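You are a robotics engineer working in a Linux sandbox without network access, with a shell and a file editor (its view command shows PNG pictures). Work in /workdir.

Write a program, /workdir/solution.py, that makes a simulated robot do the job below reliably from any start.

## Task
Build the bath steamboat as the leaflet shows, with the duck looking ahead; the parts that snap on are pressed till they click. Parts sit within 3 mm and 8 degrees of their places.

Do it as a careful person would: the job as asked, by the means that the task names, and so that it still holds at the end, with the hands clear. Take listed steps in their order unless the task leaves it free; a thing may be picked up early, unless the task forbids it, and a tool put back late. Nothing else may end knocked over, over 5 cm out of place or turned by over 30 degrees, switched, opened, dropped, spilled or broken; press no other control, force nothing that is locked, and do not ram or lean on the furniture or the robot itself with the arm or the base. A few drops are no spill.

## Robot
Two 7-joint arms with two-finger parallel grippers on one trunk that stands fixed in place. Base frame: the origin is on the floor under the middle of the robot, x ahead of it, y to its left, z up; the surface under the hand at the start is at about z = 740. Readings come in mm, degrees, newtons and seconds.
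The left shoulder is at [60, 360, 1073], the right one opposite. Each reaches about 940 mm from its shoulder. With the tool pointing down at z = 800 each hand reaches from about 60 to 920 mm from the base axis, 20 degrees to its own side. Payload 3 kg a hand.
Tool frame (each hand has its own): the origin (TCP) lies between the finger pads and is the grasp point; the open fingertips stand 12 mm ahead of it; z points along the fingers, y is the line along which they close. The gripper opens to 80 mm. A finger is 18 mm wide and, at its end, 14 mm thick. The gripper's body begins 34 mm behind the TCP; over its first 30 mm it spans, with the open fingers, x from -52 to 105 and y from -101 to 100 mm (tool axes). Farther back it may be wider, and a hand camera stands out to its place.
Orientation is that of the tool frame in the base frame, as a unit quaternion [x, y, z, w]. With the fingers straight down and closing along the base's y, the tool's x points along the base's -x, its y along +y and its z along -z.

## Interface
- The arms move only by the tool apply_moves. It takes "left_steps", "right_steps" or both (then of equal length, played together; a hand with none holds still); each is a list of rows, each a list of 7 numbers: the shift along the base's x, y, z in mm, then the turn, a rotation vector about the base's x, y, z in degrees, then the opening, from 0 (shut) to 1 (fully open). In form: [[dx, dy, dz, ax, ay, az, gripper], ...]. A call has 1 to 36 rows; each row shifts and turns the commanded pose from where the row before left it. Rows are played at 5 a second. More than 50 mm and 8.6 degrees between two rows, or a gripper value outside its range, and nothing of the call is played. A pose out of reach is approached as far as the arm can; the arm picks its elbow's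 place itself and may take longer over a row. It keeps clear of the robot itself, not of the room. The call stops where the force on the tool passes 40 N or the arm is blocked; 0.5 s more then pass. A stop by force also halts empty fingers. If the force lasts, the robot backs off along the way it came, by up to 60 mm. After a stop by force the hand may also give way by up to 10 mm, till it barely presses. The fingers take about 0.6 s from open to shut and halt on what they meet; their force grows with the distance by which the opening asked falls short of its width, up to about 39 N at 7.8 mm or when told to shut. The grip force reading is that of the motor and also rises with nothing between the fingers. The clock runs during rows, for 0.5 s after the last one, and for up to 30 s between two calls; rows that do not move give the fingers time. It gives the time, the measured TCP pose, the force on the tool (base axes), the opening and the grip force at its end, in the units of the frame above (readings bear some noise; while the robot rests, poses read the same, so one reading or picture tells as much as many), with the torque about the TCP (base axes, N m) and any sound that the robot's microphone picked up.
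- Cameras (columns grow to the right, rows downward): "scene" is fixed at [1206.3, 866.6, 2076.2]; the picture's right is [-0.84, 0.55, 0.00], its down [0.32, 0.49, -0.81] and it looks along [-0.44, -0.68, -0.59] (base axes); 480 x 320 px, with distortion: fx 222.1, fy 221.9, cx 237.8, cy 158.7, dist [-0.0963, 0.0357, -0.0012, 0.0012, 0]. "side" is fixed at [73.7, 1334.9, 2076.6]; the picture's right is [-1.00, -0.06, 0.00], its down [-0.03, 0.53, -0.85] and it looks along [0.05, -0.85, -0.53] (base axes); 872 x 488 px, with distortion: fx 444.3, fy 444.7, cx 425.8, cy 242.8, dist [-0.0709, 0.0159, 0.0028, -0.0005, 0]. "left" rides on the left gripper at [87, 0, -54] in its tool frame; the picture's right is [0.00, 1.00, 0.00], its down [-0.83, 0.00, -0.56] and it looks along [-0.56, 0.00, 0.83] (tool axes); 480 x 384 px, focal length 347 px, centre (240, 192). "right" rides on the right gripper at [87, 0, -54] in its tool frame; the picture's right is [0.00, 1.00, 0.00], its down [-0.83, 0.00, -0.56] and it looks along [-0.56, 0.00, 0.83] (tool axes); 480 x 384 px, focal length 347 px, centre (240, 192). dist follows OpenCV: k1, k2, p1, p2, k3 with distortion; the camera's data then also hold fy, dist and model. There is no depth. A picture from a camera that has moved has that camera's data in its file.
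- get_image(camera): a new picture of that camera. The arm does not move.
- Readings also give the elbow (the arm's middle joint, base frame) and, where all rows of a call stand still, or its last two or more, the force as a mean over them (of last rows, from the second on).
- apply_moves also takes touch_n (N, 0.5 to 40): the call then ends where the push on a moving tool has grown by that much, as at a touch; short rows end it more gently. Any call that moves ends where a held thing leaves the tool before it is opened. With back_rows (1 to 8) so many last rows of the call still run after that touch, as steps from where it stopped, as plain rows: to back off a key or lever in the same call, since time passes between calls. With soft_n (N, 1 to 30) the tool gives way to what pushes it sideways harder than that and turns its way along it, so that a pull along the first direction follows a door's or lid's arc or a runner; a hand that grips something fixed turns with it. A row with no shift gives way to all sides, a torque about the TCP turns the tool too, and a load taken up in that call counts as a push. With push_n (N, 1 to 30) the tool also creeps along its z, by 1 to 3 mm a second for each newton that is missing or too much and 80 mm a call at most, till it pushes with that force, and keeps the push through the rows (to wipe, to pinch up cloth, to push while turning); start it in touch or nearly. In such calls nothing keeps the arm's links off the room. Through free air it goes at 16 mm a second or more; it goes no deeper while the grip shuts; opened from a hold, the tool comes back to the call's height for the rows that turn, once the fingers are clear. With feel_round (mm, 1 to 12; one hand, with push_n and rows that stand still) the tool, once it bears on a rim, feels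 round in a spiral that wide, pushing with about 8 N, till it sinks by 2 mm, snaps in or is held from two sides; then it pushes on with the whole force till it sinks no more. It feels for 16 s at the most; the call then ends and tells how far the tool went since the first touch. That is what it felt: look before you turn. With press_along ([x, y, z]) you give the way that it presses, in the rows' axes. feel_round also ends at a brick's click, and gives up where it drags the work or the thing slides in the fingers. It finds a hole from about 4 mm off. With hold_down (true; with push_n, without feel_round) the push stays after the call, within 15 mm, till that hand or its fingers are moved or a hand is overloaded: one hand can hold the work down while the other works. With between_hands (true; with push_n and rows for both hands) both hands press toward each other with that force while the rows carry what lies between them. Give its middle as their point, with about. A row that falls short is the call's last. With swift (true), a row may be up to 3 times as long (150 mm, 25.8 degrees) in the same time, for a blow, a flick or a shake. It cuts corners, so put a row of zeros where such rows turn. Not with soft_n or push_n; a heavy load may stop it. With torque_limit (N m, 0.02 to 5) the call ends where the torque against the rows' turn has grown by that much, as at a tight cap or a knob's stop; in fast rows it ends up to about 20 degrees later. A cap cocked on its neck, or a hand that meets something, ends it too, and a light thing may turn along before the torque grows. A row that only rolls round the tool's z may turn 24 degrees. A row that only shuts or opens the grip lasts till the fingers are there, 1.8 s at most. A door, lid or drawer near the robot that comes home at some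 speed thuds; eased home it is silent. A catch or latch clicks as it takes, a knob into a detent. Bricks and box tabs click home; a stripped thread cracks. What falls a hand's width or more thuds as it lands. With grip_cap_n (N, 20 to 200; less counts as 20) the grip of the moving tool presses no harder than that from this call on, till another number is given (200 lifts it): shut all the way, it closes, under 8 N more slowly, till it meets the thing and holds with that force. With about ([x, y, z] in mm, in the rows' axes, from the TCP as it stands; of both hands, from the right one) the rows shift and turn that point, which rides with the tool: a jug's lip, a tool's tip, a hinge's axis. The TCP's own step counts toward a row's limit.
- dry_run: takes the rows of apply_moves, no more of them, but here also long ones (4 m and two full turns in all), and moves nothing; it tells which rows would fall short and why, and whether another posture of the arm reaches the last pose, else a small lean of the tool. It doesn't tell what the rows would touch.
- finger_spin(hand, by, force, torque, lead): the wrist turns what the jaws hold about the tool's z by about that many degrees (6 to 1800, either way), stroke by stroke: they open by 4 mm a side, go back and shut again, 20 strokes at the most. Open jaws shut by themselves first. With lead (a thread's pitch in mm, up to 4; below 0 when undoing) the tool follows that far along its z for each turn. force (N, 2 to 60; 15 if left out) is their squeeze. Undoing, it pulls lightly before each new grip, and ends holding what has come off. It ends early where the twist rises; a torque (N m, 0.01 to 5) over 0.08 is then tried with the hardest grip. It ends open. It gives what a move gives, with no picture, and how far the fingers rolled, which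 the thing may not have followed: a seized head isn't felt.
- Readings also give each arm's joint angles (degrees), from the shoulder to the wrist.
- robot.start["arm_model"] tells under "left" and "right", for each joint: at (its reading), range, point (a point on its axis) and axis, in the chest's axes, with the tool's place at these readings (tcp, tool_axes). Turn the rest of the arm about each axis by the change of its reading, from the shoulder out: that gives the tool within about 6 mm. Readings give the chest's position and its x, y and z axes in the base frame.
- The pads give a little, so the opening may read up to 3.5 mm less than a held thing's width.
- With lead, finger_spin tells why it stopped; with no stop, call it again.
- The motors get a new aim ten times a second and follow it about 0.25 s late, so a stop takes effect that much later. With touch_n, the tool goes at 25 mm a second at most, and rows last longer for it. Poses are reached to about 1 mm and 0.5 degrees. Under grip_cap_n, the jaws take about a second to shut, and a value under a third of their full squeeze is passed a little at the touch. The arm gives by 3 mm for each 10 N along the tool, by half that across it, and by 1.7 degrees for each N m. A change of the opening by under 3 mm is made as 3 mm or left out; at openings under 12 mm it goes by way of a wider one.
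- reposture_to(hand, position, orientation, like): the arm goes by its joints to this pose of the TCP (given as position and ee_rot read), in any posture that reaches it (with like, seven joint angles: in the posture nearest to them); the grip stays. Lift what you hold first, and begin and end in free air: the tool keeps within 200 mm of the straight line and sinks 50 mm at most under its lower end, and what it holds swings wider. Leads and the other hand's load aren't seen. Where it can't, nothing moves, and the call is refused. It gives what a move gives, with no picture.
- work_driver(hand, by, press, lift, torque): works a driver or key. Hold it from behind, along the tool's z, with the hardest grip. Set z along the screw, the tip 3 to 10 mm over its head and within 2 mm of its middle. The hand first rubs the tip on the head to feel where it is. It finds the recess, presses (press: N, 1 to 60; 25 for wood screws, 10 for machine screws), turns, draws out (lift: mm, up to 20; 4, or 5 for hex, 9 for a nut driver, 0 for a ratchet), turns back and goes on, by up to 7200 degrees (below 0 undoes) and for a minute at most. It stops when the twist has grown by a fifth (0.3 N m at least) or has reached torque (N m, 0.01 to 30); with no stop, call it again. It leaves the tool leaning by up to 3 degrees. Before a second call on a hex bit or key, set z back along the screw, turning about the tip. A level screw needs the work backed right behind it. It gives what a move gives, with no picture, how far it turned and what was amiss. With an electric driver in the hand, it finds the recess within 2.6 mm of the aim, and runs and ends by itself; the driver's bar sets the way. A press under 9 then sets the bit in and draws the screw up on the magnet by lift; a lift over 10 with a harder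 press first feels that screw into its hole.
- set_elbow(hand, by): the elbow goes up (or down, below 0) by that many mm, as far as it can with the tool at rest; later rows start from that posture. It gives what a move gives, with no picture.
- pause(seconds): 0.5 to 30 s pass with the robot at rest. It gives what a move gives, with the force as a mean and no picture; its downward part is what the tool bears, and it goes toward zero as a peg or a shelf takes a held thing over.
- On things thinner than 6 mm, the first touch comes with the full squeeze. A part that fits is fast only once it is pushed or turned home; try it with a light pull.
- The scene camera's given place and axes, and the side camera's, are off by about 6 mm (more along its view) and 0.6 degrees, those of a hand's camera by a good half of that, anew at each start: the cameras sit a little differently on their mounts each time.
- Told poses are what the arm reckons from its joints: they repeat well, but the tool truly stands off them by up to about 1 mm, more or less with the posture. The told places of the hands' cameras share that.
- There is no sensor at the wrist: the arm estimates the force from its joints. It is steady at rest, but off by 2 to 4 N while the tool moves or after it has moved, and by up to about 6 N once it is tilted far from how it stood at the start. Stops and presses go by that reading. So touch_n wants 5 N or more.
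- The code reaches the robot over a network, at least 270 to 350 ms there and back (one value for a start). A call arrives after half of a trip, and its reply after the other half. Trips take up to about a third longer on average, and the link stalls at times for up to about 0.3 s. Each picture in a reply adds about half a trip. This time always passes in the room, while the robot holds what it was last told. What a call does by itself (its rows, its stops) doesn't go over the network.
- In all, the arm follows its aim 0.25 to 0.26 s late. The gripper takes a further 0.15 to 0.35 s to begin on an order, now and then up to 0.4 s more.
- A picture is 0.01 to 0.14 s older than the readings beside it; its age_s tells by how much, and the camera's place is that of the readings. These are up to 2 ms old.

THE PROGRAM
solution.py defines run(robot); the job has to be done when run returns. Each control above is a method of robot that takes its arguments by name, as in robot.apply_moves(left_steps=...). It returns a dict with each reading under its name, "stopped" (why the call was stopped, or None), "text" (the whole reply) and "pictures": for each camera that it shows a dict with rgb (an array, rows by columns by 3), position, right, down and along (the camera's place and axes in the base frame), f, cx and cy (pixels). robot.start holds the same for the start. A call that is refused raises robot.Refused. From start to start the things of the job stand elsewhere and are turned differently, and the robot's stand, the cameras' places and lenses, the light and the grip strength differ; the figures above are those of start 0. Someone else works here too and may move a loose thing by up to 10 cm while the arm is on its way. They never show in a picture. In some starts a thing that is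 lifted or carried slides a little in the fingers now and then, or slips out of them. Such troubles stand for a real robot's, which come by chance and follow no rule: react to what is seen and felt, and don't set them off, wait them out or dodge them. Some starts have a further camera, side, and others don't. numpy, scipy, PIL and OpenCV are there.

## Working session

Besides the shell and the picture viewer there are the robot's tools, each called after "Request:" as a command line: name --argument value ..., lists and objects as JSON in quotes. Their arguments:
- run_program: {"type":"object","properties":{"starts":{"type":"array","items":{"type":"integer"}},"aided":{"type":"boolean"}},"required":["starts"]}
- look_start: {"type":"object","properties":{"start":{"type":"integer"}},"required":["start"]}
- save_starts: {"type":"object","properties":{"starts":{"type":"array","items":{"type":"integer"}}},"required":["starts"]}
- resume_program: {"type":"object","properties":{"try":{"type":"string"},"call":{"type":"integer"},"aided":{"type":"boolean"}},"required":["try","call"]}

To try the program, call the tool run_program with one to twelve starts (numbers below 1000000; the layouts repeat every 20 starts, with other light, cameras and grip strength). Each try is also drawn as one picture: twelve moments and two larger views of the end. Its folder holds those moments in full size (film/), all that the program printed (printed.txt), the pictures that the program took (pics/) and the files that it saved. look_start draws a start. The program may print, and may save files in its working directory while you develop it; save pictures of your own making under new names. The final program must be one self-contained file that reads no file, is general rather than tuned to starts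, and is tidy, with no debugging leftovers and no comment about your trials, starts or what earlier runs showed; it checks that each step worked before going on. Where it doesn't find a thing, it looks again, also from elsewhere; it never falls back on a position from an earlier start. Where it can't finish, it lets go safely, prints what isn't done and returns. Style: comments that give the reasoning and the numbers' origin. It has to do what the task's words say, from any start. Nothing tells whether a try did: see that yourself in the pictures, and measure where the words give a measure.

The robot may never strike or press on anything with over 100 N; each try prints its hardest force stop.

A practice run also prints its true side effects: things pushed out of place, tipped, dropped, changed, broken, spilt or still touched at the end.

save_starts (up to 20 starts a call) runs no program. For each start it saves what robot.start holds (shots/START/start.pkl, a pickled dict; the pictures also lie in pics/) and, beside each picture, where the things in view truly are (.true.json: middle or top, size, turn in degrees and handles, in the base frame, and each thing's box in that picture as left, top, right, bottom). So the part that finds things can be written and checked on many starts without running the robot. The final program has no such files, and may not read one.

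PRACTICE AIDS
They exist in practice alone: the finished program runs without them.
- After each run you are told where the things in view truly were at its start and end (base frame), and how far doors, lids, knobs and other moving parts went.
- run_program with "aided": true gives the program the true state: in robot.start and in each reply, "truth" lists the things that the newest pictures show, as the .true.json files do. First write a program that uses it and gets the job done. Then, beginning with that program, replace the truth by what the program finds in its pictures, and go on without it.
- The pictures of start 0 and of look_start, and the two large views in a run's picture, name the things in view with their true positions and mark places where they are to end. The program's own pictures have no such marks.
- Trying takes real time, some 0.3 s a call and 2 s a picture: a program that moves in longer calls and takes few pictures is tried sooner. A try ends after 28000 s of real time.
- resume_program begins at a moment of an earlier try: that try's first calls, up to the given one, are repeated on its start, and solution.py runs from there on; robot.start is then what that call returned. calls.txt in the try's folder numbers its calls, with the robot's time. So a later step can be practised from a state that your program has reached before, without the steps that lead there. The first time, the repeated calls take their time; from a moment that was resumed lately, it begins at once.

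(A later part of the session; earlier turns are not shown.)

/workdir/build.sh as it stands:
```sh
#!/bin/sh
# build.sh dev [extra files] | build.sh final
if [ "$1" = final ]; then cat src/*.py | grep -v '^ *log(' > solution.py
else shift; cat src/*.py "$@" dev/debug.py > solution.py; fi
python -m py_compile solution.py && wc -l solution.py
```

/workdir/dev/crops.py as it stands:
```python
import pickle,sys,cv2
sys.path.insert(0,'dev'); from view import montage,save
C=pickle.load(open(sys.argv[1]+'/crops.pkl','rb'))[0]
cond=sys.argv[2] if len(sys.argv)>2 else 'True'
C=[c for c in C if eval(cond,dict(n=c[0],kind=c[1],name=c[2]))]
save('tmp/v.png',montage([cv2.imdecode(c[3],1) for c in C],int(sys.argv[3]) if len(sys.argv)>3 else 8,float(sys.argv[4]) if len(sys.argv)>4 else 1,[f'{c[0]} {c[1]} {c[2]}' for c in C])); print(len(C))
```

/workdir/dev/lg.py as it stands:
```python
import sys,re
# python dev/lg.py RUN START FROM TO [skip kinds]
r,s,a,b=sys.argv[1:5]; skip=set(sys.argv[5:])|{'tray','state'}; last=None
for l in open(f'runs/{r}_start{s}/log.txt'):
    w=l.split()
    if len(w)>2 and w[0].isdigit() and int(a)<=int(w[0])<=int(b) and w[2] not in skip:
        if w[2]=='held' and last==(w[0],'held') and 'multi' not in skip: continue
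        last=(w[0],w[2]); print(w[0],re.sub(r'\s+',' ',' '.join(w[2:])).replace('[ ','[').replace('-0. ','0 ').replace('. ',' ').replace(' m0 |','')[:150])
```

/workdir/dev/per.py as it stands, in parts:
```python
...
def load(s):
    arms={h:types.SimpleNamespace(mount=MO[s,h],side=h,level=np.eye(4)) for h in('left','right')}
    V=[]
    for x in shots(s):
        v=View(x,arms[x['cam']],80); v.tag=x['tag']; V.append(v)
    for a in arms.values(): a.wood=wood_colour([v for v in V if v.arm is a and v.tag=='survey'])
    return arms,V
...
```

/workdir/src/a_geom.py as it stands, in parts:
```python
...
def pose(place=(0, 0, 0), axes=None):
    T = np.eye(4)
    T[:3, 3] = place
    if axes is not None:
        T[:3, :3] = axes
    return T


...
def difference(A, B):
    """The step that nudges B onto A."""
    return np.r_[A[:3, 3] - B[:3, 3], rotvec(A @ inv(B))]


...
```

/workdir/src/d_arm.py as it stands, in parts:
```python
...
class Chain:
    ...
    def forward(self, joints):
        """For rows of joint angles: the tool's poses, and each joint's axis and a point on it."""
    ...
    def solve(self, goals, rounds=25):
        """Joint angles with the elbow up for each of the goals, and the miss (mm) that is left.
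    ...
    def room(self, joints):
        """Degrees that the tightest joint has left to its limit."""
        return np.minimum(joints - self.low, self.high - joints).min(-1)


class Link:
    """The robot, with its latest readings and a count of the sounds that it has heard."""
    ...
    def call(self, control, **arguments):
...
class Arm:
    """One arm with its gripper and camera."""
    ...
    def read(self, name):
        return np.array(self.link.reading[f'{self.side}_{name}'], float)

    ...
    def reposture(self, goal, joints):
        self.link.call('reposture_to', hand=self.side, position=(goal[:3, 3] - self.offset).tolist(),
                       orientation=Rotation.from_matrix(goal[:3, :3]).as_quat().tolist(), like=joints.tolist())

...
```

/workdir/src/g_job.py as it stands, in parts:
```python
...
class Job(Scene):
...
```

```bash
cd /workdir && python dev/sum.py 022 | cut -c1-1700
```

```text
start4: | hull@28 r-home3.1w3 | ballast@74 l-table6.0w50 <84 SLID [3. -1. -0.7 -1.6 -0.7 2.4]> | duck@188 r-hand9.8w36 <198 TROUBLE the fingers have closed to 31 mm, not on> | cabin@275 l-home5.3w46 | stack@305 r-table17.5w18tw40 <308 strokes 204 142> <308 stroke stack [-0.3 80. 907.7 -399.6 769.5 -6.3 -57.3 0. 41. 0. ]> <318 found stack [946.3 -367.2 749.1] [0. 1. 0.] 1> r-table18.7w44tw6 <320 strokes 192 184> <320 stroke stack [0.2 80. 911.7 -410.5 772.1 -14.7 -9.8 0. 40. 1. ]> <330 found stack [939.4 -376.3 749.1] [0. 1. 0.] 1> r-table6.7w18 r-hand6.6w17 | mast@510 r-home15.6w13tw13 r-table15.8w13tw13 NONE <528 TROUBLE the mast is held awkwardly> <542 found mast [741.1 -337.6 762.3] [0.2 1. -0.2] 1> r-hand5.6w13 r-hand5.3w6 END 1424s real 2059 cpu 279 503MB
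start5: | motor@47 <50 found motor [754.2 156.4 744.2] [-0. 0. 1.] 1> | ballast@76 l-table5.8w50 | duck@196 r-hand6.3w36 | cabin@278 l-table8.0w70 | stack@331 r-table12.8w44 r-table7.5w18 <455 TROUBLE no good grip on the stack is found> <513 STOP stopped in row 4 (right hand): the held thing left the tool; the commanded pose is no> <513 TROUBLE the stack has slipped out of the fingers> <518 found stack [708.2 -612.3 749.1] [0. 1. 0.] 1> r-hand3.4w17 r-table9.6w44 r-hand3.4w17 | roof@770 <782 SLID [-2.5 -0.1 5.5 0.3 -1.1 -0.2]> peck@799:3.9>2.5 heard snap, pop@816 <818 top roof [1. -0.3 -3. -0.2 -0.2 -0.3] 0> | mast@819 NONE <823 strokes 101 75> <823 stroke mast [-2.6 80. 896.5 -542.4 755.8 -100.8 -21.1 0. 40. 0. ]> <831 found mast [931.2 -473.1 748.9] [0.1 1. -0.1] 1> r-home10.8w6 r-table15.7w13 heard thud@844 <844 STOP stopped in row 5 (right hand): the held thing left the tool; the commanded pose is no> <844 TROUBLE the mast has slipped out of the fingers> <849 found mast [940.7 -480.4 748.8] [0.1 1. -0.1] 1> <851 strokes 213 169> <851 stroke mast [-0.5 40. 897. -537. 760.8 -34.4 30. 0. 25.9 0. ]> <862 found mast [931.3 -463.6 749.1] [0.1 1. -0.1] 1> r-hand4.3w6 END 2355s real 3183 cpu 669 527MB
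start7: | duck@175 r-hand6.8w36 | winder@220 l-hand5.0w14 peck@269:4.1>2.0 <287 top winder [0.3 -0. -2.1 -0.2 0. -0.1] 0> | cabin@288 <298 SLID [0.2 -0.1 11.9 0.2 0.3 0.4]> | stack@323 r-table9.4w44 r-table7.5w18 r-hand3.4w17 r-hand3.4w17 peck@452:8.5>7.2 peck@460:7.9>6.6 <479 top stack [-0.6 -0.3 -2.5 0.1 0. -0.3] 0> | mast@540 NONE <542 strokes 90 90> <542 stroke mast [-0.2 40. 913.8 -154.3 771.3 -30.4 -32.4 0. 41. 1. ]> <552 found mast [894.4 -169. 748.6] [0.1 1. -0.1] 1> NONE <554 strokes 206 174> <554 stroke mast [-0.1 80. 899.1 -249. 763. -20.1 -7.9 0. 32. 1. ]> <565 found mast [875.7 -175.2 748.3] [0.1 1. -0.1] 1> r-table17.7w6tw40 <567 strokes 202 124> <567 stroke mast [0.2 4. 896.4 -226. 761.2 -16.2 -0.6 0. 33.4 1. ]> <574 found mast [862. -175.5 748. ] [0.1 1. -0.1] 1> <576 strokes 118 60> <576 stroke mast [0.3 4. 877.2 -222. 761. -0.3 -21.1 0. 25.9 1. ]> touch@580 <584 found mast [863.8 -189. 747.9] [0.1 1. -0. ] 1> r-hand13.8w13tw40 <608 TROUBLE the fingers meet something on their way> <612 TROUBLE there is no room to lay the mast down> <614 TROUBLE there is no room to lay the mast down> <616 TROUBLE there is no room to lay the mast down> <618 TROUBLE there is no room to lay the mast down> <620 TROUBLE there is no room to lay the mast down> <622 TROUBLE there is no room to lay the mast down> <624 TROUBLE there is no room to lay the mast down> <626 TROUBLE there is no room to lay the mast down> <628 TROUBLE there is no room to lay the mast down> <630 TROUBLE there is no room to lay the mast down> <run_path>.Trouble: 3 tries have failed END 1493s real 2122 cpu 254 498MB
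start10: | hull@29 r-home4.5w3 <40 SLID [1.2 0.1 9.6 -0.2 -0.2 -0.1]> | ballast@72 l-table5.8w50 <81 TROUBLE the fingers have closed to 0 mm, not on> <89 found ballast [796.4 311.2 744.1] [0. 0. 1.] 1> | deck@132 <144 STOP stopped in row 7 (left hand): the held thing left the tool; the commanded pose is now> <144 TROUBLE the deck has slipped out of the fingers> <149 found deck [686.3 306.7 744. ] [0. 0. 1.] 1> <161 SLID [-0.2 0. 2.5 0. -0.7 0.1]> | duck@206 r-hand7.2w36 | winder@249 l-hand6.1w14 | cabin@303 l-home3.2w46 | stack@337 r-table14.3w18tw25 r-table9.8w44 r-hand3.4w17 | mast@515 r-hand4.3w6 END 1202s real 1753 cpu 174 489MB
```

View /workdir/runs/022_start4/film.png

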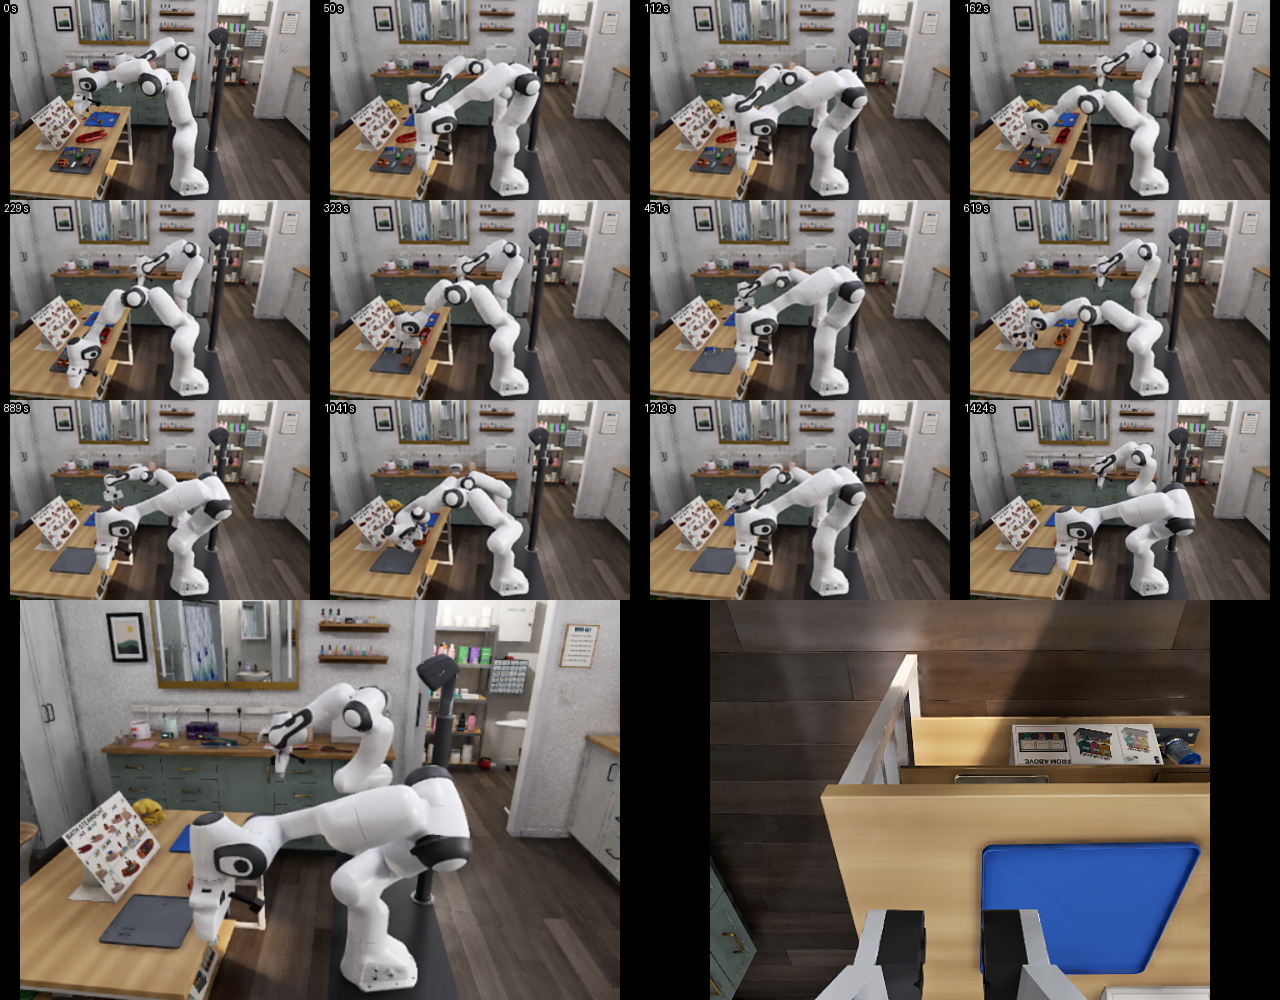

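```bash
cd /workdir && cat > dev/joints.py <<'E'
exec(open('dev/off.py').read())
job=Job(types.SimpleNamespace(start=_st))
print(job.arms[0].chain.low,job.arms[0].chain.high)
for d in sorted(glob.glob(f'runs/{sys.argv[1]}_start*')):
    J=pickle.load(open(d+'/joints.pkl','rb'))
    for k,a in enumerate(job.arms):
        q=np.array([j[2+3*k] for j in J]); n=np.array([j[0] for j in J])
        T=np.array([pose(j[3+3*k],Rotation.from_quat(j[4+3*k]).as_matrix()) for j in J]); nom=a.chain.solve(T)[0]
        el=a.chain.forward(q)[2][:,3]; eln=a.chain.forward(nom)[2][:,3]
        dev=np.linalg.norm(el-eln,axis=1); room=a.chain.room(q)
        print(d[-7:],a.side,'elbow dev pct',np.percentile(dev,[50,90,100]).round(),'room pct',np.percentile(room,[0,2,10]).round(),'j1',np.percentile(q[:,0],[0,10,50,90,100]).round(),'j2',np.percentile(q[:,1],[0,10,50,90]).round())
        if len(sys.argv)>2 and d.endswith('start'+sys.argv[2]) and a.side==sys.argv[3]:
            last=None
            for i in range(len(q)):
                if int(sys.argv[4])<=n[i]<=int(sys.argv[5]) and (last is None or abs(q[i]-last).max()>20): print(n[i],q[i].round(),nom[i,:3].round(),T[i,:3,3].round()); last=q[i]
E
python dev/joints.py 022 4 left 0 330
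```

```text
[-164.  -99. -164.    6. -164.  -33. -209.] [164.  99. 164. 174. 164. 179. 119.]
start10 left elbow dev pct [ 62. 101. 152.] room pct [18. 20. 24.] j1 [-16. -14.  14.  44.  63.] j2 [-34. -25.  36.  61.]
start10 right elbow dev pct [ 45.  92. 135.] room pct [13. 13. 24.] j1 [-74. -54. -17.  14.  36.] j2 [-31. -25.  34.  66.]
_start4 left elbow dev pct [ 82. 164. 226.] room pct [17. 20. 25.] j1 [-16.   8.  29.  52.  63.] j2 [-46. -36. -22.  63.]
1 [12. 15.  5. 96. -2. 69. 18.] [17. 15. -0.] [ 672.  178. 1091.]
2 [-16.  27. -10.  88.  39.  80.  50.] [-33.  27.  12.] [ 701.  531. 1047.]
6 [ 10.  19.   3. 102.  40.  51.  78.] [ 1. 19. 15.] [ 703.  132. 1046.]
8 [ -9. -22. -18. 149.  -8.  53. -20.] [-27. -21.   0.] [ 421.  540. 1020.]
23 [ 14.  41.  13.  88.   4.  41. -51.] [20. 41.  6.] [728.  32. 900.]
25 [31. 47. -0. 70.  0. 63. -0.] [31. 47.  0.] [708. -31. 920.]
27 [ 51.  43. -16.  85.  -1.  44.  55.] [43. 42. -6.] [663. -86. 900.]
29 [ 18. -29. -43. 148. -24.  56.  -8.] [-27. -21.  -0.] [ 421.  541. 1020.]
52 [ 20.  47.  -7.  84.   7.  49. -79.] [14. 47. -0.] [758. 184. 831.]
75 [   1.   46.    8.   89.   -8.   45. -169.] [ 7. 45.  0.] [759. 270. 821.]
85 [ 21.  36. -26. 116.  27.  35. -24.] [-6. 32.  0.] [648. 417. 800.]
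93 [  -1.   30.   -7.  117.   18.   35. -112.] [-12.  30.   5.] [645. 427. 820.]
103 [ 38.  56.  -2.  73.  10.  47. -59.] [35. 56.  3.] [ 662. -110.  804.]
112 [ 11.  57.  -8.  62.   8.  61. -86.] [ 6. 56. -0.] [829. 275. 858.]
122 [ 35.  40.  -6.  94.   6.  46. -64.] [29. 40.  0.] [660.  24. 844.]
146 [ 42.  58.  -5.  64.   5.  59. -53.] [39. 58. -0.] [ 661. -120.  833.]
165 [  8. -26. -34. 149. -17.  54. -13.] [-27. -21.   0.] [ 421.  541. 1019.]
216 [  16.   40.   -7.   78.   52.   64. -187.] [-2. 41. 18.] [779. 115. 983.]
229 [ 55.  65. -29.  55.  36.  62. -64.] [39. 61.  2.] [ 663. -165.  852.]
247 [ 43.  58. -35.  75.  35.  58. -88.] [19. 51.  0.] [760. 120. 831.]
276 [  35.   65.  -28.   61.   18.   48. -143.] [22. 61. -5.] [834. 121. 831.]
287 [ 54.  71. -33.  42.  20.  82. -55.] [42. 67. -4.] [ 663. -108.  852.]
306 [ 30. -36. -54. 147. -34.  61.  -0.] [-27. -22.  -0.] [ 420.  540. 1020.]
_start4 right elbow dev pct [ 35.  98. 156.] room pct [13. 22. 24.] j1 [-64. -39. -11.  14.  43.] j2 [-28. -27.  37.  68.]
_start5 left elbow dev pct [ 83. 145. 232.] room pct [16. 19. 25.] j1 [-14.  -2.  44. 102. 102.] j2 [-47. -23.  33.  57.]
_start5 right elbow dev pct [ 60. 115. 183.] room pct [16. 21. 25.] j1 [-68. -54. -10.   8.  49.] j2 [-28. -24.  40.  62.]
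_start7 left elbow dev pct [ 47.  95. 149.] room pct [24. 25. 25.] j1 [-22. -18.  -0.  27.  63.] j2 [-26. -23.  31.  51.]
_start7 right elbow dev pct [116. 192. 276.] room pct [ 8. 11. 18.] j1 [-146.  -75.  -10.   18.   53.] j2 [-32. -30.  40.  69.]
```

```bash
cd /workdir && cat > dev/e10.py <<'E'
def run(robot):
    link=Link(robot)
    for side in('left','right'):
        arm=Arm(link,side); arm.opening=float(arm.read('grip_width')); T0=arm.tool
        def show(tag,r=None): print(side,tag,difference(arm.tool,T0).round(1),arm.read('joint angles'),arm.read('elbow'),round(link.reading['time'],1),'' if r is None else [l[:160] for l in r['text'].split('\n') if not l.startswith(('left_','right_','time','chest','head'))])
        q=arm.chain.solve(T0[None])[0]; print('nominal',q[0],arm.chain.forward(q)[2][0,3])
        show('now')
        for k in range(2): r=link.call('set_elbow',hand=side,by=150); show('elbow',r)
        arm.reposture(T0,q[0]); show('reposture')
E
./build.sh dev dev/e10.py; python dev/joints.py 022 7 right 320 640 | tail -42 | grep -v elbow
```

```text
2291 solution.py
[-164.  -99. -164.    6. -164.  -33. -209.] [164.  99. 164. 174. 164. 179. 119.]
320 [-10. -23. -17. 149.  -8.  53. -21.] [-27. -22.  -0.] [ 419. -541. 1022.]
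325 [ 12.  51.   1.  82. -14.  35.  40.] [17. 51. -5.] [ 810. -197.  827.]
337 [-43.  43.  37. 111. -18.  33. -73.] [-15.  35.  10.] [ 682. -403.  809.]
347 [ -46.   45.   45.  110.  -44.   45. -140.] [-4. 33.  0.] [ 672. -399.  818.]
357 [-25.  40.  23. 106. -23.  38. -33.] [-3. 37.  0.] [ 692. -393.  802.]
376 [-46.  52.  52. 115. -16.  32. -82.] [-13.  35.  19.] [ 660. -252.  817.]
390 [-75. -32.  47. 148.  28.  57. -48.] [-27. -22.   0.] [ 420. -541. 1021.]
413 [ -2.  55.  22.  76. -22.  54.  75.] [14. 52.  0.] [ 778. -175.  822.]
423 [-56.  66.  63. 113. -41.  40. -68.] [-13.  35.  19.] [ 659. -253.  817.]
436 [-146.   40.  122.  147.  -38.   64.    3.] [-27. -22.  -0.] [ 419. -541. 1022.]
482 [-26.  64.  61.  91. -61.  64. -78.] [20. 41.  0.] [ 702. -128.  834.]
492 [ -6.  59.  59.  86. -54.  67. -26.] [36. 40.  0.] [624.  57. 880.]
507 [ -51.   63.   72.  119.  -73.   63. -139.] [17. 24. -0.] [ 598. -200.  832.]
518 [ -7.  58.  60.  86. -53.  68. -42.] [36. 38.  0.] [626.  58. 899.]
541 [-15.  64.  37.  73. -54.  32.  27.] [11. 56.  0.] [ 858. -199.  831.]
543 [-20.  76.  46.  69. -50.  16.   4.] [-2. 64. 21.] [ 881. -179.  820.]
548 [ -9.  91.  49.  43. -44.  23.  -8.] [ 4. 81. 19.] [ 913. -155.  772.]
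550 [-26.  71.  44.  80. -54.  11.   8.] [-8. 59. 25.] [ 851. -208.  822.]
551 [-22.  53.  45.  81. -44.  53.  22.] [11. 43.  0.] [ 805. -220.  904.]
553 [-17.  60.  35.  80. -55.  29.  30.] [11. 52. -0.] [ 840. -216.  832.]
555 [ -15.   67.   38.   70.  -81.   41. -105.] [ 21.  60. -16.] [ 868. -239.  818.]
563 [-22.  50.  42.  85. -40.  50.  20.] [10. 41.  0.] [ 794. -227.  902.]
568 [ -20.   68.   40.   74.  -81.   30. -107.] [16. 58. -9.] [ 862. -226.  814.]
573 [-23.  46.  42.  90. -39.  48.  22.] [10. 37. -0.] [ 775. -228.  905.]
577 [-15.  66.  40.  72. -73.  43. -92.] [ 19.  57. -11.] [ 851. -214.  818.]
583 [-23.  44.  39.  93. -37.  45.  21.] [10. 36. -0.] [ 769. -238.  905.]
585 [  -1.   58.   22.   81. -103.   40.  -66.] [ 48.  68. -45.] [ 827. -187.  797.]
588 [ -1.  53.  25.  73. -63.  50.  88.] [ 27.  51. -16.] [ 842. -187.  892.]
594 [  2.  74.  22.  55. -66.  47.  87.] [ 24.  72. -19.] [ 869. -208.  758.]
599 [ -12.   88.   70.   61.  -26.   43. -110.] [ 4. 68. 32.] [786.  48. 865.]
628 [-11.  68.  75.  54. -19.  60. -98.] [10. 48. 20.] [ 786.   47. 1135.]
```

Request:
resume_program --try "022_start7" --call 612

```text
start 7: the program ran to its end; ended at 1453 s after 6 calls; force stops 0; side effects: bt mast is still touched; picture: runs/023_start7/film.png
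truly, at the start (base frame, mm): boat hull middle [704.0, 136.0, 760.0], turned 29.0 degrees; ballast bar middle [551.0, 402.0, 748.0], turned 20.0 degrees; clockwork motor middle [708.0, 380.0, 767.0], turned -93.0 degrees; paddle wheel middle [782.0, 466.0, 770.0], turned -93.0 degrees; flag mast middle [918.0, -186.0, 745.0], turned 27.0 degrees; life ring middle [609.0, -124.0, 749.0], turned -161.0 degrees; wing winder middle [750.0, 286.0, 750.0], turned 1.0 degrees; boat deck middle [636.0, 400.0, 759.0], turned -93.0 degrees; boat cabin middle [783.0, 356.0, 764.0], turned -178.0 degrees; smokestack middle [786.0, -182.0, 753.0], turned 42.0 degrees; smokestack middle [829.0, -201.0, 753.0], turned 167.0 degrees; wheelhouse middle [702.0, -127.0, 758.0], turned -52.0 degrees; wheelhouse roof middle [596.0, -199.0, 756.0], turned -176.0 degrees; duck captain middle [709.0, -274.0, 756.0], turned 96.0 degrees; boat tray middle [715.0, -185.0, 749.0], turned -90.0 degrees; boat fittings tray middle [714.0, 400.0, 746.0], turned -93.0 degrees
truly, at the end (base frame, mm): boat hull middle [626.0, 100.0, 760.0], turned -91.0 degrees; ballast bar middle [626.0, 71.0, 754.0], turned -91.0 degrees; clockwork motor middle [626.0, 145.0, 769.0], turned 89.0 degrees; paddle wheel middle [628.0, 207.0, 770.0], turned 89.0 degrees; flag mast middle [798.0, 65.0, 891.0], turned -177.0 degrees; life ring middle [625.0, 13.0, 784.0], turned 89.0 degrees; wing winder middle [626.0, 145.0, 796.0], turned 89.0 degrees; boat deck middle [626.0, 48.0, 785.0], turned -91.0 degrees; boat cabin middle [626.0, 76.0, 800.0], turned -91.0 degrees; smokestack middle [614.0, 97.0, 831.0], turned -24.0 degrees; smokestack middle [638.0, 97.0, 831.0], turned 20.0 degrees; wheelhouse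 middle [626.0, 58.0, 823.0], turned -91.0 degrees; wheelhouse roof middle [626.0, 58.0, 843.0], turned 88.0 degrees; duck captain middle [625.0, 11.0, 811.0], turned -89.0 degrees; steamboat leaflet middle [998.0, 116.0, 873.0], turned -99.0 degrees; boat fittings tray middle [714.0, 400.0, 746.0], turned -93.0 degrees
nominal [-34.9  45.6  39.4 111.8  92.8  48.5  76.5] [ 311.8  471.7 1248.5]
left now [0. 0. 0. 0. 0. 0.] [ -1.2  37.    1.2 112.8 108.3  68.7  79.9] [ 315.9  364.  1276. ] 1443.5 
left elbow [0.  0.1 0.  0.  0.  0. ] [ -1.2  37.    1.2 112.8 108.3  68.7  79.9] [ 315.9  364.  1276. ] 1444.7 ['left hand out of reach, approached as far as the arm can: row 1']
left elbow [0.  0.1 0.  0.  0.  0. ] [ -1.2  37.    1.2 112.8 108.3  68.7  79.9] [ 315.9  364.  1276. ] 1445.9 ['left hand out of reach, approached as far as the arm can: row 1']
left reposture [-0.2  0.4 -0.2  0.1  0.1 -0.1] [-34.2  45.2  38.5 111.8  92.9  49.1  76.9] [ 311.9  469.  1249.9] 1448.1 
nominal [   4.4   64.2   31.1   62.    32.6   45.5 -133.5] [ 371.  -293.3 1147.3]
right now [0. 0. 0. 0. 0. 0.] [ -13.1   85.    70.8   62.7  -25.4   43.8 -108.6] [ 386.8 -355.9 1073.9] 1448.1 
right elbow [-0.6  0.3  0.6  0.1  0.  -0.1] [   4.8   63.7   30.4   62.4   33.7   45.5 -133.9] [ 369.9 -291.9 1149.1] 1450.3 ['right hand out of reach, approached as far as the arm can: row 1']
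right elbow [-0.5  0.1  0.4  0.1  0.  -0.1] [   9.2   62.    22.5   61.7   42.3   47.8 -136.9] [ 366.1 -279.1 1153.8] 1451.8 ['right hand out of reach, approached as far as the arm can: row 1']
right reposture [-0.1  0.1 -0.4 -0.   0.  -0.1] [   3.7   64.5   32.3   62.2   31.4   45.1 -133. ] [ 372.  -294.9 1146.1] 1453.2
```

```bash
cd /workdir && python dev/lg.py 022 7 583 612 boat | cut -c1-140; echo; python dev/lg.py 022 7 262 288 boat | cut -c1-140; echo; python dev/lg.py 022 7 438 480 boat | cut -c1-140; python dev/crops.py runs/022_start7 "583<n<612 or 438<n<466 and kind!='boat'" 8
```

```text
584 found mast [863.8 -189 747.9] [0.1 1 0 ] 1
584 plan mast r hand c13.8 w13 tilt50 tw40 at [864 -189 748.] real 1972s
587 follow mast r [-2.6 -0.4 0.1 2.6 0.1 2.2] e [72 71] m94 | err [-0.8 1.1 0.2] yaw -0 tilt 95/95
587 plan mast r hand c13.3 w13 tilt32 tw25 at [860 -190 750.] real 1997s
590 follow mast r [0.7 -0.2 -0.3 -0.2 0.4 0.2] e [65 73 71] m69 | err [-0.1 0.9 0.1] yaw 0 tilt 95/95
594 approach [-0.4 0.3 -0.8 -0.1 0.1 -0.1]
595 close 15.0 12.8
596 held mast r [-0.3 1.5 0 -1.3 -0.1 -2.1] e [28] err [7.9 2 0.4] yaw 28 tilt 95/94
598 held mast r [0.1 0 0 0 0 0 ] e [33] err [8.3 1.7 0.8] yaw 28 tilt 95/94
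598 plan mast r hand c6.8 w13 tilt32 tw25 at [853 -196 790.] real 2025s
600 held mast r [0.1 0.4 0.2 -0.1 0.3 -0.1] e [34] err [-7.1 1.9 -1.5] yaw 28 tilt 84/70
603 hand mast l [-0.1 -1.3 -0.2 0.7 -10.3 -2.4] e [19 43] err [-6.7 0.5 -1.6] yaw 26 tilt 88/70
606 hand mast l [2.6 -5.2 -2 -1 -2.4 1.3] e [31 41] err [-4.2 -3.5 -3.1] yaw 29 tilt 86/70
608 approach [-0.8 2.6 -0.3 0 -0.3 0.1]
608 TROUBLE the fingers meet something on their way
612 TROUBLE there is no room to lay the mast down

269 press winder 2.0 [-0.2 0 7.4] True 0
272 seated winder r [-0.1 -0.7 3 2.6 1 -0.9] e [62] err [0.4 -0.8 1.6] yaw 0 tilt 3/0
279 approach [-0.2 0.3 -0.1 -0.2 0.1 -0.1]
286 heard snap
287 top winder [0.3 0 -2.1 -0.2 0 -0.1] 0
288 plan cabin l home c0.0 w46 tilt0 tw0 at [783 356 744.] real 869s

440 held stack l [0 0 -0.1 0.1 -0.2 0 ] e [65] err [-0.7 -0.8 -0.6] yaw -67 tilt 0/1
440 host cabin l [0.1 0 0 0 -0.3 0.1] e [65] err [-0.2 -1 -0.2] yaw -0 tilt 0/0
445 held stack l [0.2 0 -0.1 0 0 0 ] e [52] err [-0.1 -0.2 -0.1] yaw -67 tilt 1/1
445 host cabin l [0.2 0 0 0 -0.3 0.1] e [64] err [-0.2 -0.9 -0.1] yaw -0 tilt 0/0
448 peck stack 8.5 [0 0.1 0.6]
452 press stack 7.2 [0.3 0.3 -0.8] False 0
454 held stack l [0.2 0 -0.1 0.1 0 0 ] e [52] err [-0.9 -0.9 0.4] yaw -68 tilt 0/1
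454 host cabin l [0.2 0.1 0 0 -0.4 0 ] e [63] err [0.1 -0.2 0.2] yaw -1 tilt 0/0
456 peck stack 7.9 [-1.2 -0.1 0.5]
460 press stack 6.6 [-0.4 -0.7 -0.1] True 0
463 seated stack l [-0.1 0.1 2.2 0.1 2.9 0.3] e [72] err [0.2 -1.3 1.5] yaw -66 tilt 3/0
472 approach [-0.6 -0.2 -0.5 0.1 0.1 -0.3]
478 heard snap
479 top stack [-0.6 -0.3 -2.5 0.1 0 -0.3] 0
480 plan wheelhouse r home c0.0 w34 tilt0 tw0 at [703 -128 744.] real 1571s
50
```

View /workdir/tmp/v.png

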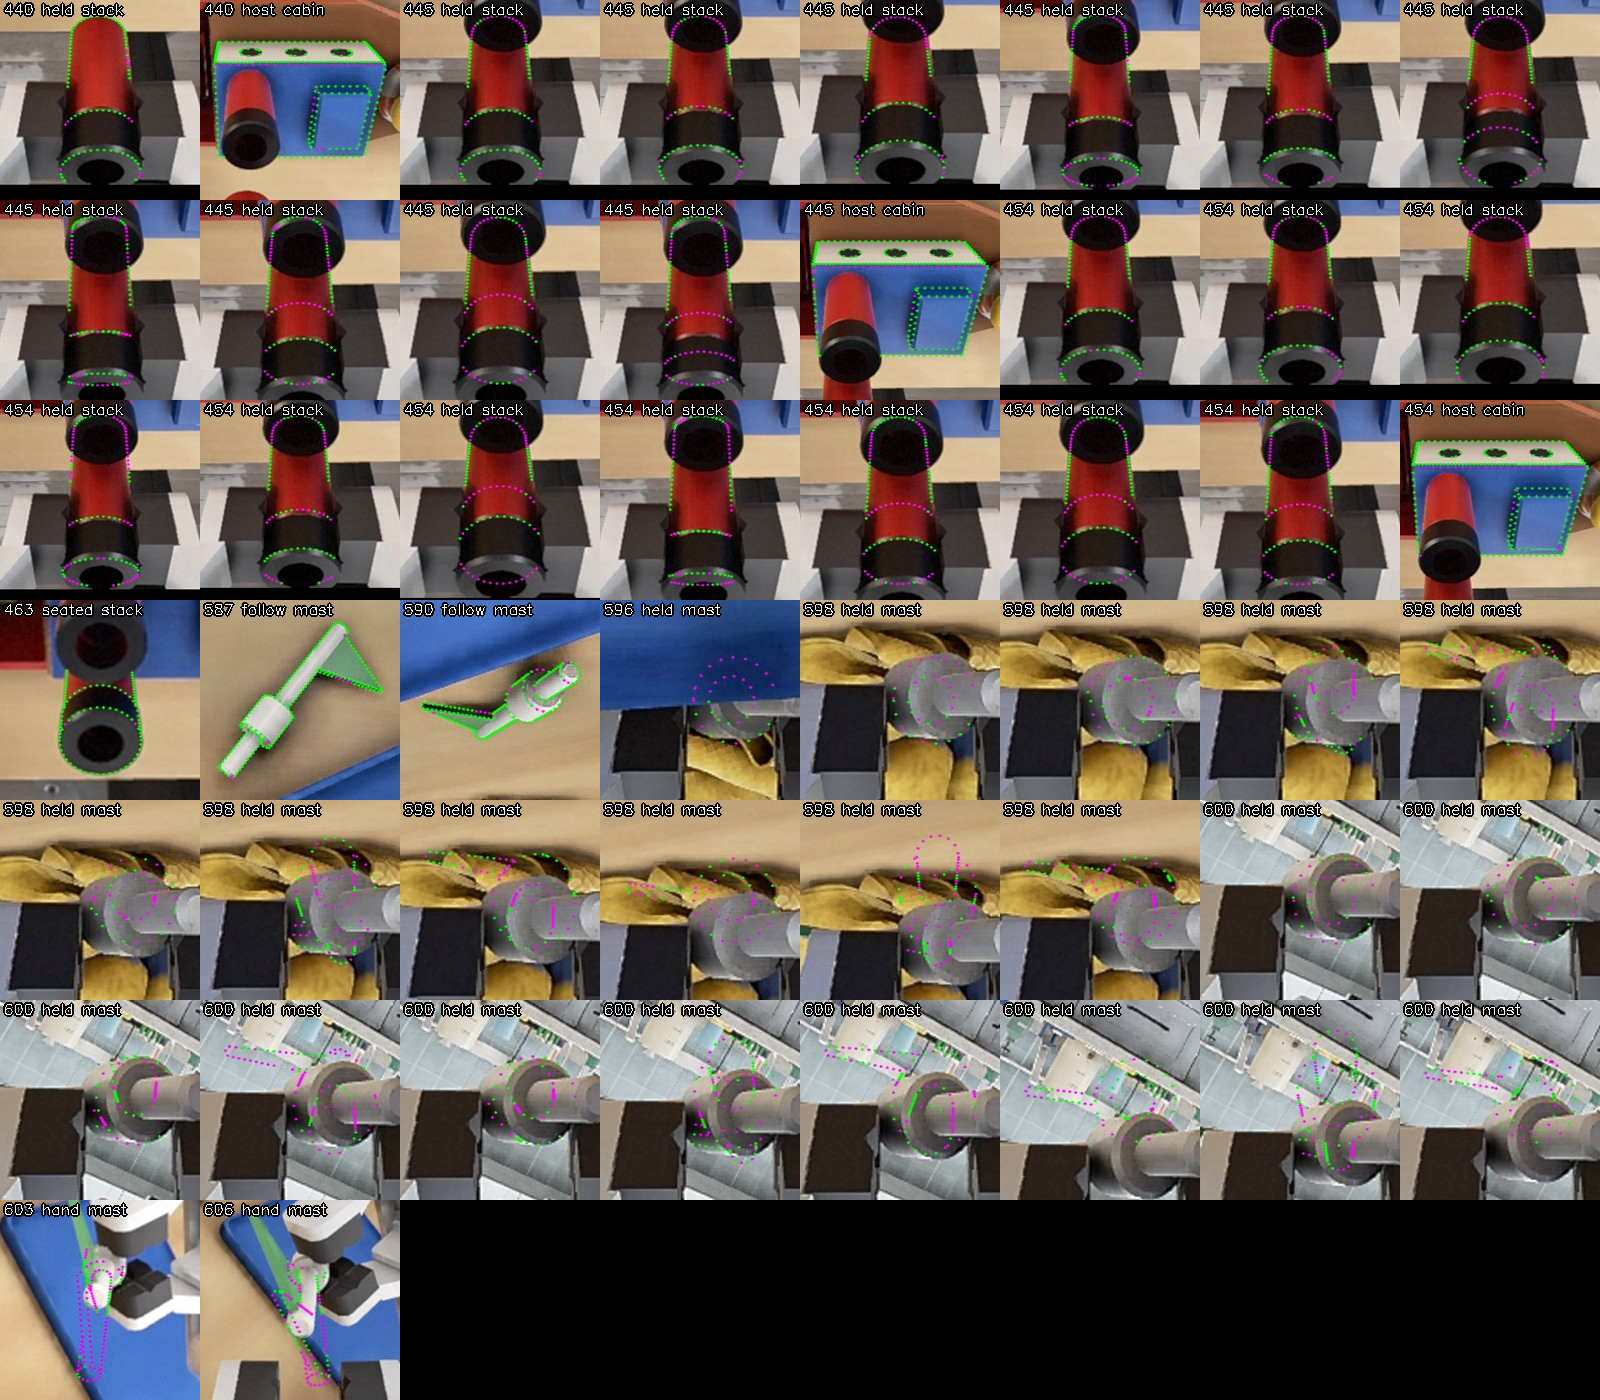

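```bash
cd /workdir && python dev/lg.py 022 5 331 560 boat host follow approach | cut -c1-110 | awk 'NR<=26 || /plan|TROUBLE/' | head -60; echo; python dev/lg.py 022 4 510 600 boat host | cut -c1-120
```

```text
331 seated cabin l [-0.1 0.2 0.3 0 0.1 0 ] e [68] err [-0.4 0.3 0.3] yaw -0 tilt 0/0
331 plan stack r table c12.8 w44 tilt23 tw0 at [857 -316 749.] real 943s
342 close 43.5 43.8
343 held stack r [-1.3 -0.7 0.3 0.1 0 1.4] e [45] err [0.3 -0.7 0.2] yaw -79 tilt 90/89
345 held stack r [0.4 0.2 0 0 0 -0.2] e [66] err [0.3 -0.5 -0.3] yaw -78 tilt 90/89
345 plan stack r table c7.6 w44 tilt23 tw1 at [858 -316 789.] real 993s
347 held stack r [0.4 0.2 0.4 0.4 0 -0.4] e [65] err [0.6 1 0.2] yaw -88 tilt 90/89
352 put stack [0.3 -0.4 -1 0 0.2 0 ]
355 plan stack r table c7.5 w18 tilt0 tw0 at [696 -615 749.] real 1065s
363 close 17.0 17.6
364 held stack r [0.6 -0.1 0 0 0.2 0.5] e [64] err [-0.6 0.6 0.3] yaw -3 tilt 90/89
366 held stack r [0.2 0 -0.2 0 0.1 0 ] e [66] err [-0.1 0.6 0.9] yaw -3 tilt 90/89
366 plan stack r table c7.3 w18 tilt0 tw0 at [697 -615 790.] real 1110s
368 held stack r [0.2 0 -0.2 0 0.1 0 ] e [65] err [-0.4 0.6 0.4] yaw -3 tilt 90/89
370 put stack [0 -0.5 -1 0 0 0 ]
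373 plan stack r table c7.5 w18 tilt0 tw0 at [699 -612 749.] real 1160s
380 close 17.0 17.6
381 held stack r [0.5 -0.4 -0.1 0 -0.1 -0.8] e [65] err [0 -0.1 0.3] yaw -2 tilt 90/89
383 held stack r [0.2 0 -0.1 0 0.1 0 ] e [65] err [0 -0.2 1 ] yaw -2 tilt 90/89
383 plan stack r table c7.3 w18 tilt0 tw0 at [698 -612 789.] real 1201s
385 held stack r [0.2 0 -0.1 -0.1 0.1 0 ] e [64] err [0.5 0.2 1.3] yaw -2 tilt 90/89
389 put stack [0.3 0.2 -0.8 0 0 0 ]
392 plan stack r table c7.5 w18 tilt0 tw0 at [699 -611 749.] real 1255s
402 close 17.0 17.6
403 held stack r [0.3 -0.3 -0.2 0 0 -0.5] e [64] err [-0.6 -0.2 0.3] yaw -2 tilt 90/89
405 held stack r [0.2 0 -0.2 0 0.1 0 ] e [64] err [-0.7 0.2 0.9] yaw -2 tilt 90/89
405 plan stack r table c7.3 w18 tilt0 tw0 at [699 -611 790.] real 1299s
415 plan stack r table c7.5 w18 tilt0 tw0 at [699 -611 749.] real 1353s
427 plan stack r table c7.3 w18 tilt0 tw0 at [699 -611 789.] real 1398s
436 plan stack r table c7.5 w18 tilt0 tw0 at [698 -611 749.] real 1457s
447 plan stack r table c7.3 w18 tilt1 tw0 at [698 -610 789.] real 1500s
455 TROUBLE no good grip on the stack is found
458 plan stack r table c7.5 w18 tilt0 tw0 at [699 -611 749.] real 1561s
468 plan stack r table c7.3 w18 tilt0 tw1 at [698 -612 789.] real 1606s
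478 plan stack r table c7.5 w18 tilt0 tw0 at [699 -611 749.] real 1668s
491 plan stack r table c7.3 w18 tilt0 tw0 at [699 -611 789.] real 1721s
498 plan stack r table c7.5 w18 tilt0 tw0 at [698 -611 749.] real 1781s
510 plan stack r table c7.3 w18 tilt0 tw1 at [698 -612 789.] real 1832s
513 TROUBLE the stack has slipped out of the fingers
518 plan stack r table c7.5 w18 tilt0 tw0 at [708 -612 749.] real 1899s
528 plan stack r table c7.3 w18 tilt0 tw0 at [709 -612 789.] real 1949s
535 plan stack r table c7.5 w18 tilt0 tw0 at [699 -610 749.] real 2010s
546 plan stack r table c7.3 w18 tilt0 tw0 at [699 -610 790.] real 2051s
556 plan stack r table c7.5 w18 tilt0 tw0 at [699 -611 749.] real 2105s

510 seated roof r [-0.3 1.5 -1.9 2.2 -2.1 -1.3] e [63] err [-0.5 2.5 -1.4] yaw -1 tilt 3/0
510 plan mast r home c15.6 w13 tilt33 tw13 at [936 -507 743.] real 1730s
512 follow mast r [-1.3 -1.3 -0.5 -11.8 12 5.4] e [72 69] m97 | err [0.2 1.6 0.1] yaw -0 tilt 75/75
512 plan mast r home c9.9 w13 tilt37 tw0 at [936 -507 743.] real 1746s
514 follow mast r [-0.2 0 -0.2 0.1 -1.6 -0.3] e [70 72 69] m96 | err [-0.1 1.6 -0.1] yaw -1 tilt 76/75
514 plan mast r home c10.9 w13 tilt39 tw0 at [936 -507 743.] real 1764s
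516 follow mast r [0.2 0.1 0 0 -0.7 -0.1] e [70 70 72 69] m97 | err [0.1 1.7 -0.1] yaw -2 tilt 77/75
516 plan mast r table c15.8 w13 tilt32 tw13 at [936 -507 744.] real 1776s
519 follow mast r [0 0 0.1 -0.3 2 0.4] e [65 69 69 72 69] m80 | err [0.1 1.7 0 ] yaw -0 tilt 75/75
524 approach [-0.5 0.9 0.7 0 -0.2 0 ]
525 close 11.9 12.8
526 held mast r [1.7 -0.9 -1.7 -0.1 0.6 1.4] e [21] err [0.3 0.8 -0.2] yaw -2 tilt 74/74
528 held mast r [-0.3 0.5 -0.2 -1.2 0 0.2] e [61] err [-0.2 1 -0.2] yaw -1 tilt 74/74
528 plan mast NONE [936.2 -503.3 783 ] [0.5 0.8 0.3]
528 TROUBLE the mast is held awkwardly
532 held mast r [-0.2 0.6 -0.2 -1.2 -0.2 0.4] e [60] err [1.2 1.3 1.3] yaw -2 tilt 74/74
537 put mast [0.3 -0.5 -0.2 -0.2 -0.3 0 ]
540 follow mast r [0.1 -2.2 -2.2 -1.5 -6.8 1.1] e [34] m53 | err [2.5 1.3 1.3] yaw 12 tilt 75/95
542 found mast [741.1 -337.6 762.3] [0.2 1 -0.2] 1
544 plan mast r hand c5.6 w13 tilt19 tw0 at [741 -338 762.] real 1877s
546 follow mast r [0.9 -1.1 -3.7 -3 7.2 -0.3] e [70 73] m97 | err [-0.1 0.6 0.9] yaw -0 tilt 95/95
546 plan mast r hand c5.3 w6 tilt17 tw0 at [743 -338 755.] real 1892s
548 follow mast r [-0.1 -0.1 0.1 0.4 0.4 0.1] e [70 70 73] m96 | err [-0.2 0.5 1 ] yaw -0 tilt 96/95
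552 approach [0.2 -0.7 0.7 -0.1 0.1 0 ]
553 close 4.6 6.0
554 held mast r [0.5 0.1 -0.1 -0.2 0.3 0.1] e [59] err [-0.1 0.8 -0.5] yaw -1 tilt 95/94
556 held mast r [0.2 0 -0.1 -0.1 0.1 0 ] e [59] err [0 0.7 -0.3] yaw -1 tilt 95/94
556 plan mast r hand c3.9 w6 tilt17 tw0 at [742 -339 795.] real 1920s
558 held mast r [0.1 0 0.1 -0.1 0 0 ] e [59] err [-0.3 2.1 0.7] yaw 4 tilt 76/76
561 hand mast l [-0.5 -0.2 1.2 7.8 -10.1 -2.9] e [66 62] err [-0.7 1.7 0.9] yaw -0 tilt 76/76
564 hand mast l [-0.3 -1.5 1.2 8.7 -11 -3.2] e [64 62] err [-0.5 0.1 0.8] yaw -1 tilt 75/76
568 approach [0.1 0.1 0.3 -0.1 -0.3 0 ]
569 close 5.9 6.0
573 held mast l [0.2 -0.2 -0.1 0 -1.1 1 ] e [66] err [0.1 0.2 1.7] yaw -2 tilt 75/76
573 plan mast l home c0.1 w6 tilt71 tw1 at [734 162 850.] real 1990s
576 held mast l [-0.1 0 -0.1 0.1 -0.1 0.1] e [68] err [-1.9 0.8 0.1] yaw 0 tilt 0/1
579 held mast l [-0.1 0 -0.1 0.1 -0.1 0.1] e [67] err [-1.1 0.8 0.5] yaw -0 tilt 0/1
584 peck mast 12.9 [1.8 0.5 -0.9]
591 press mast 1.6 [1.1 0.1 3.3] True 0
594 seated mast l [0.1 2.3 -0.6 -5.1 -0.4 -1.4] e [71] err [-2.1 -0.4 -0.7] yaw -0 tilt 5/4
596 seated mast l [0.1 1.8 -1.1 -4.6 -0.4 -1.5] e [70 64] err [-2 -0.9 -1.2] yaw -0 tilt 5/4
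598 END real 2059.051146030426 cpu 279.397889112 MB 503
```

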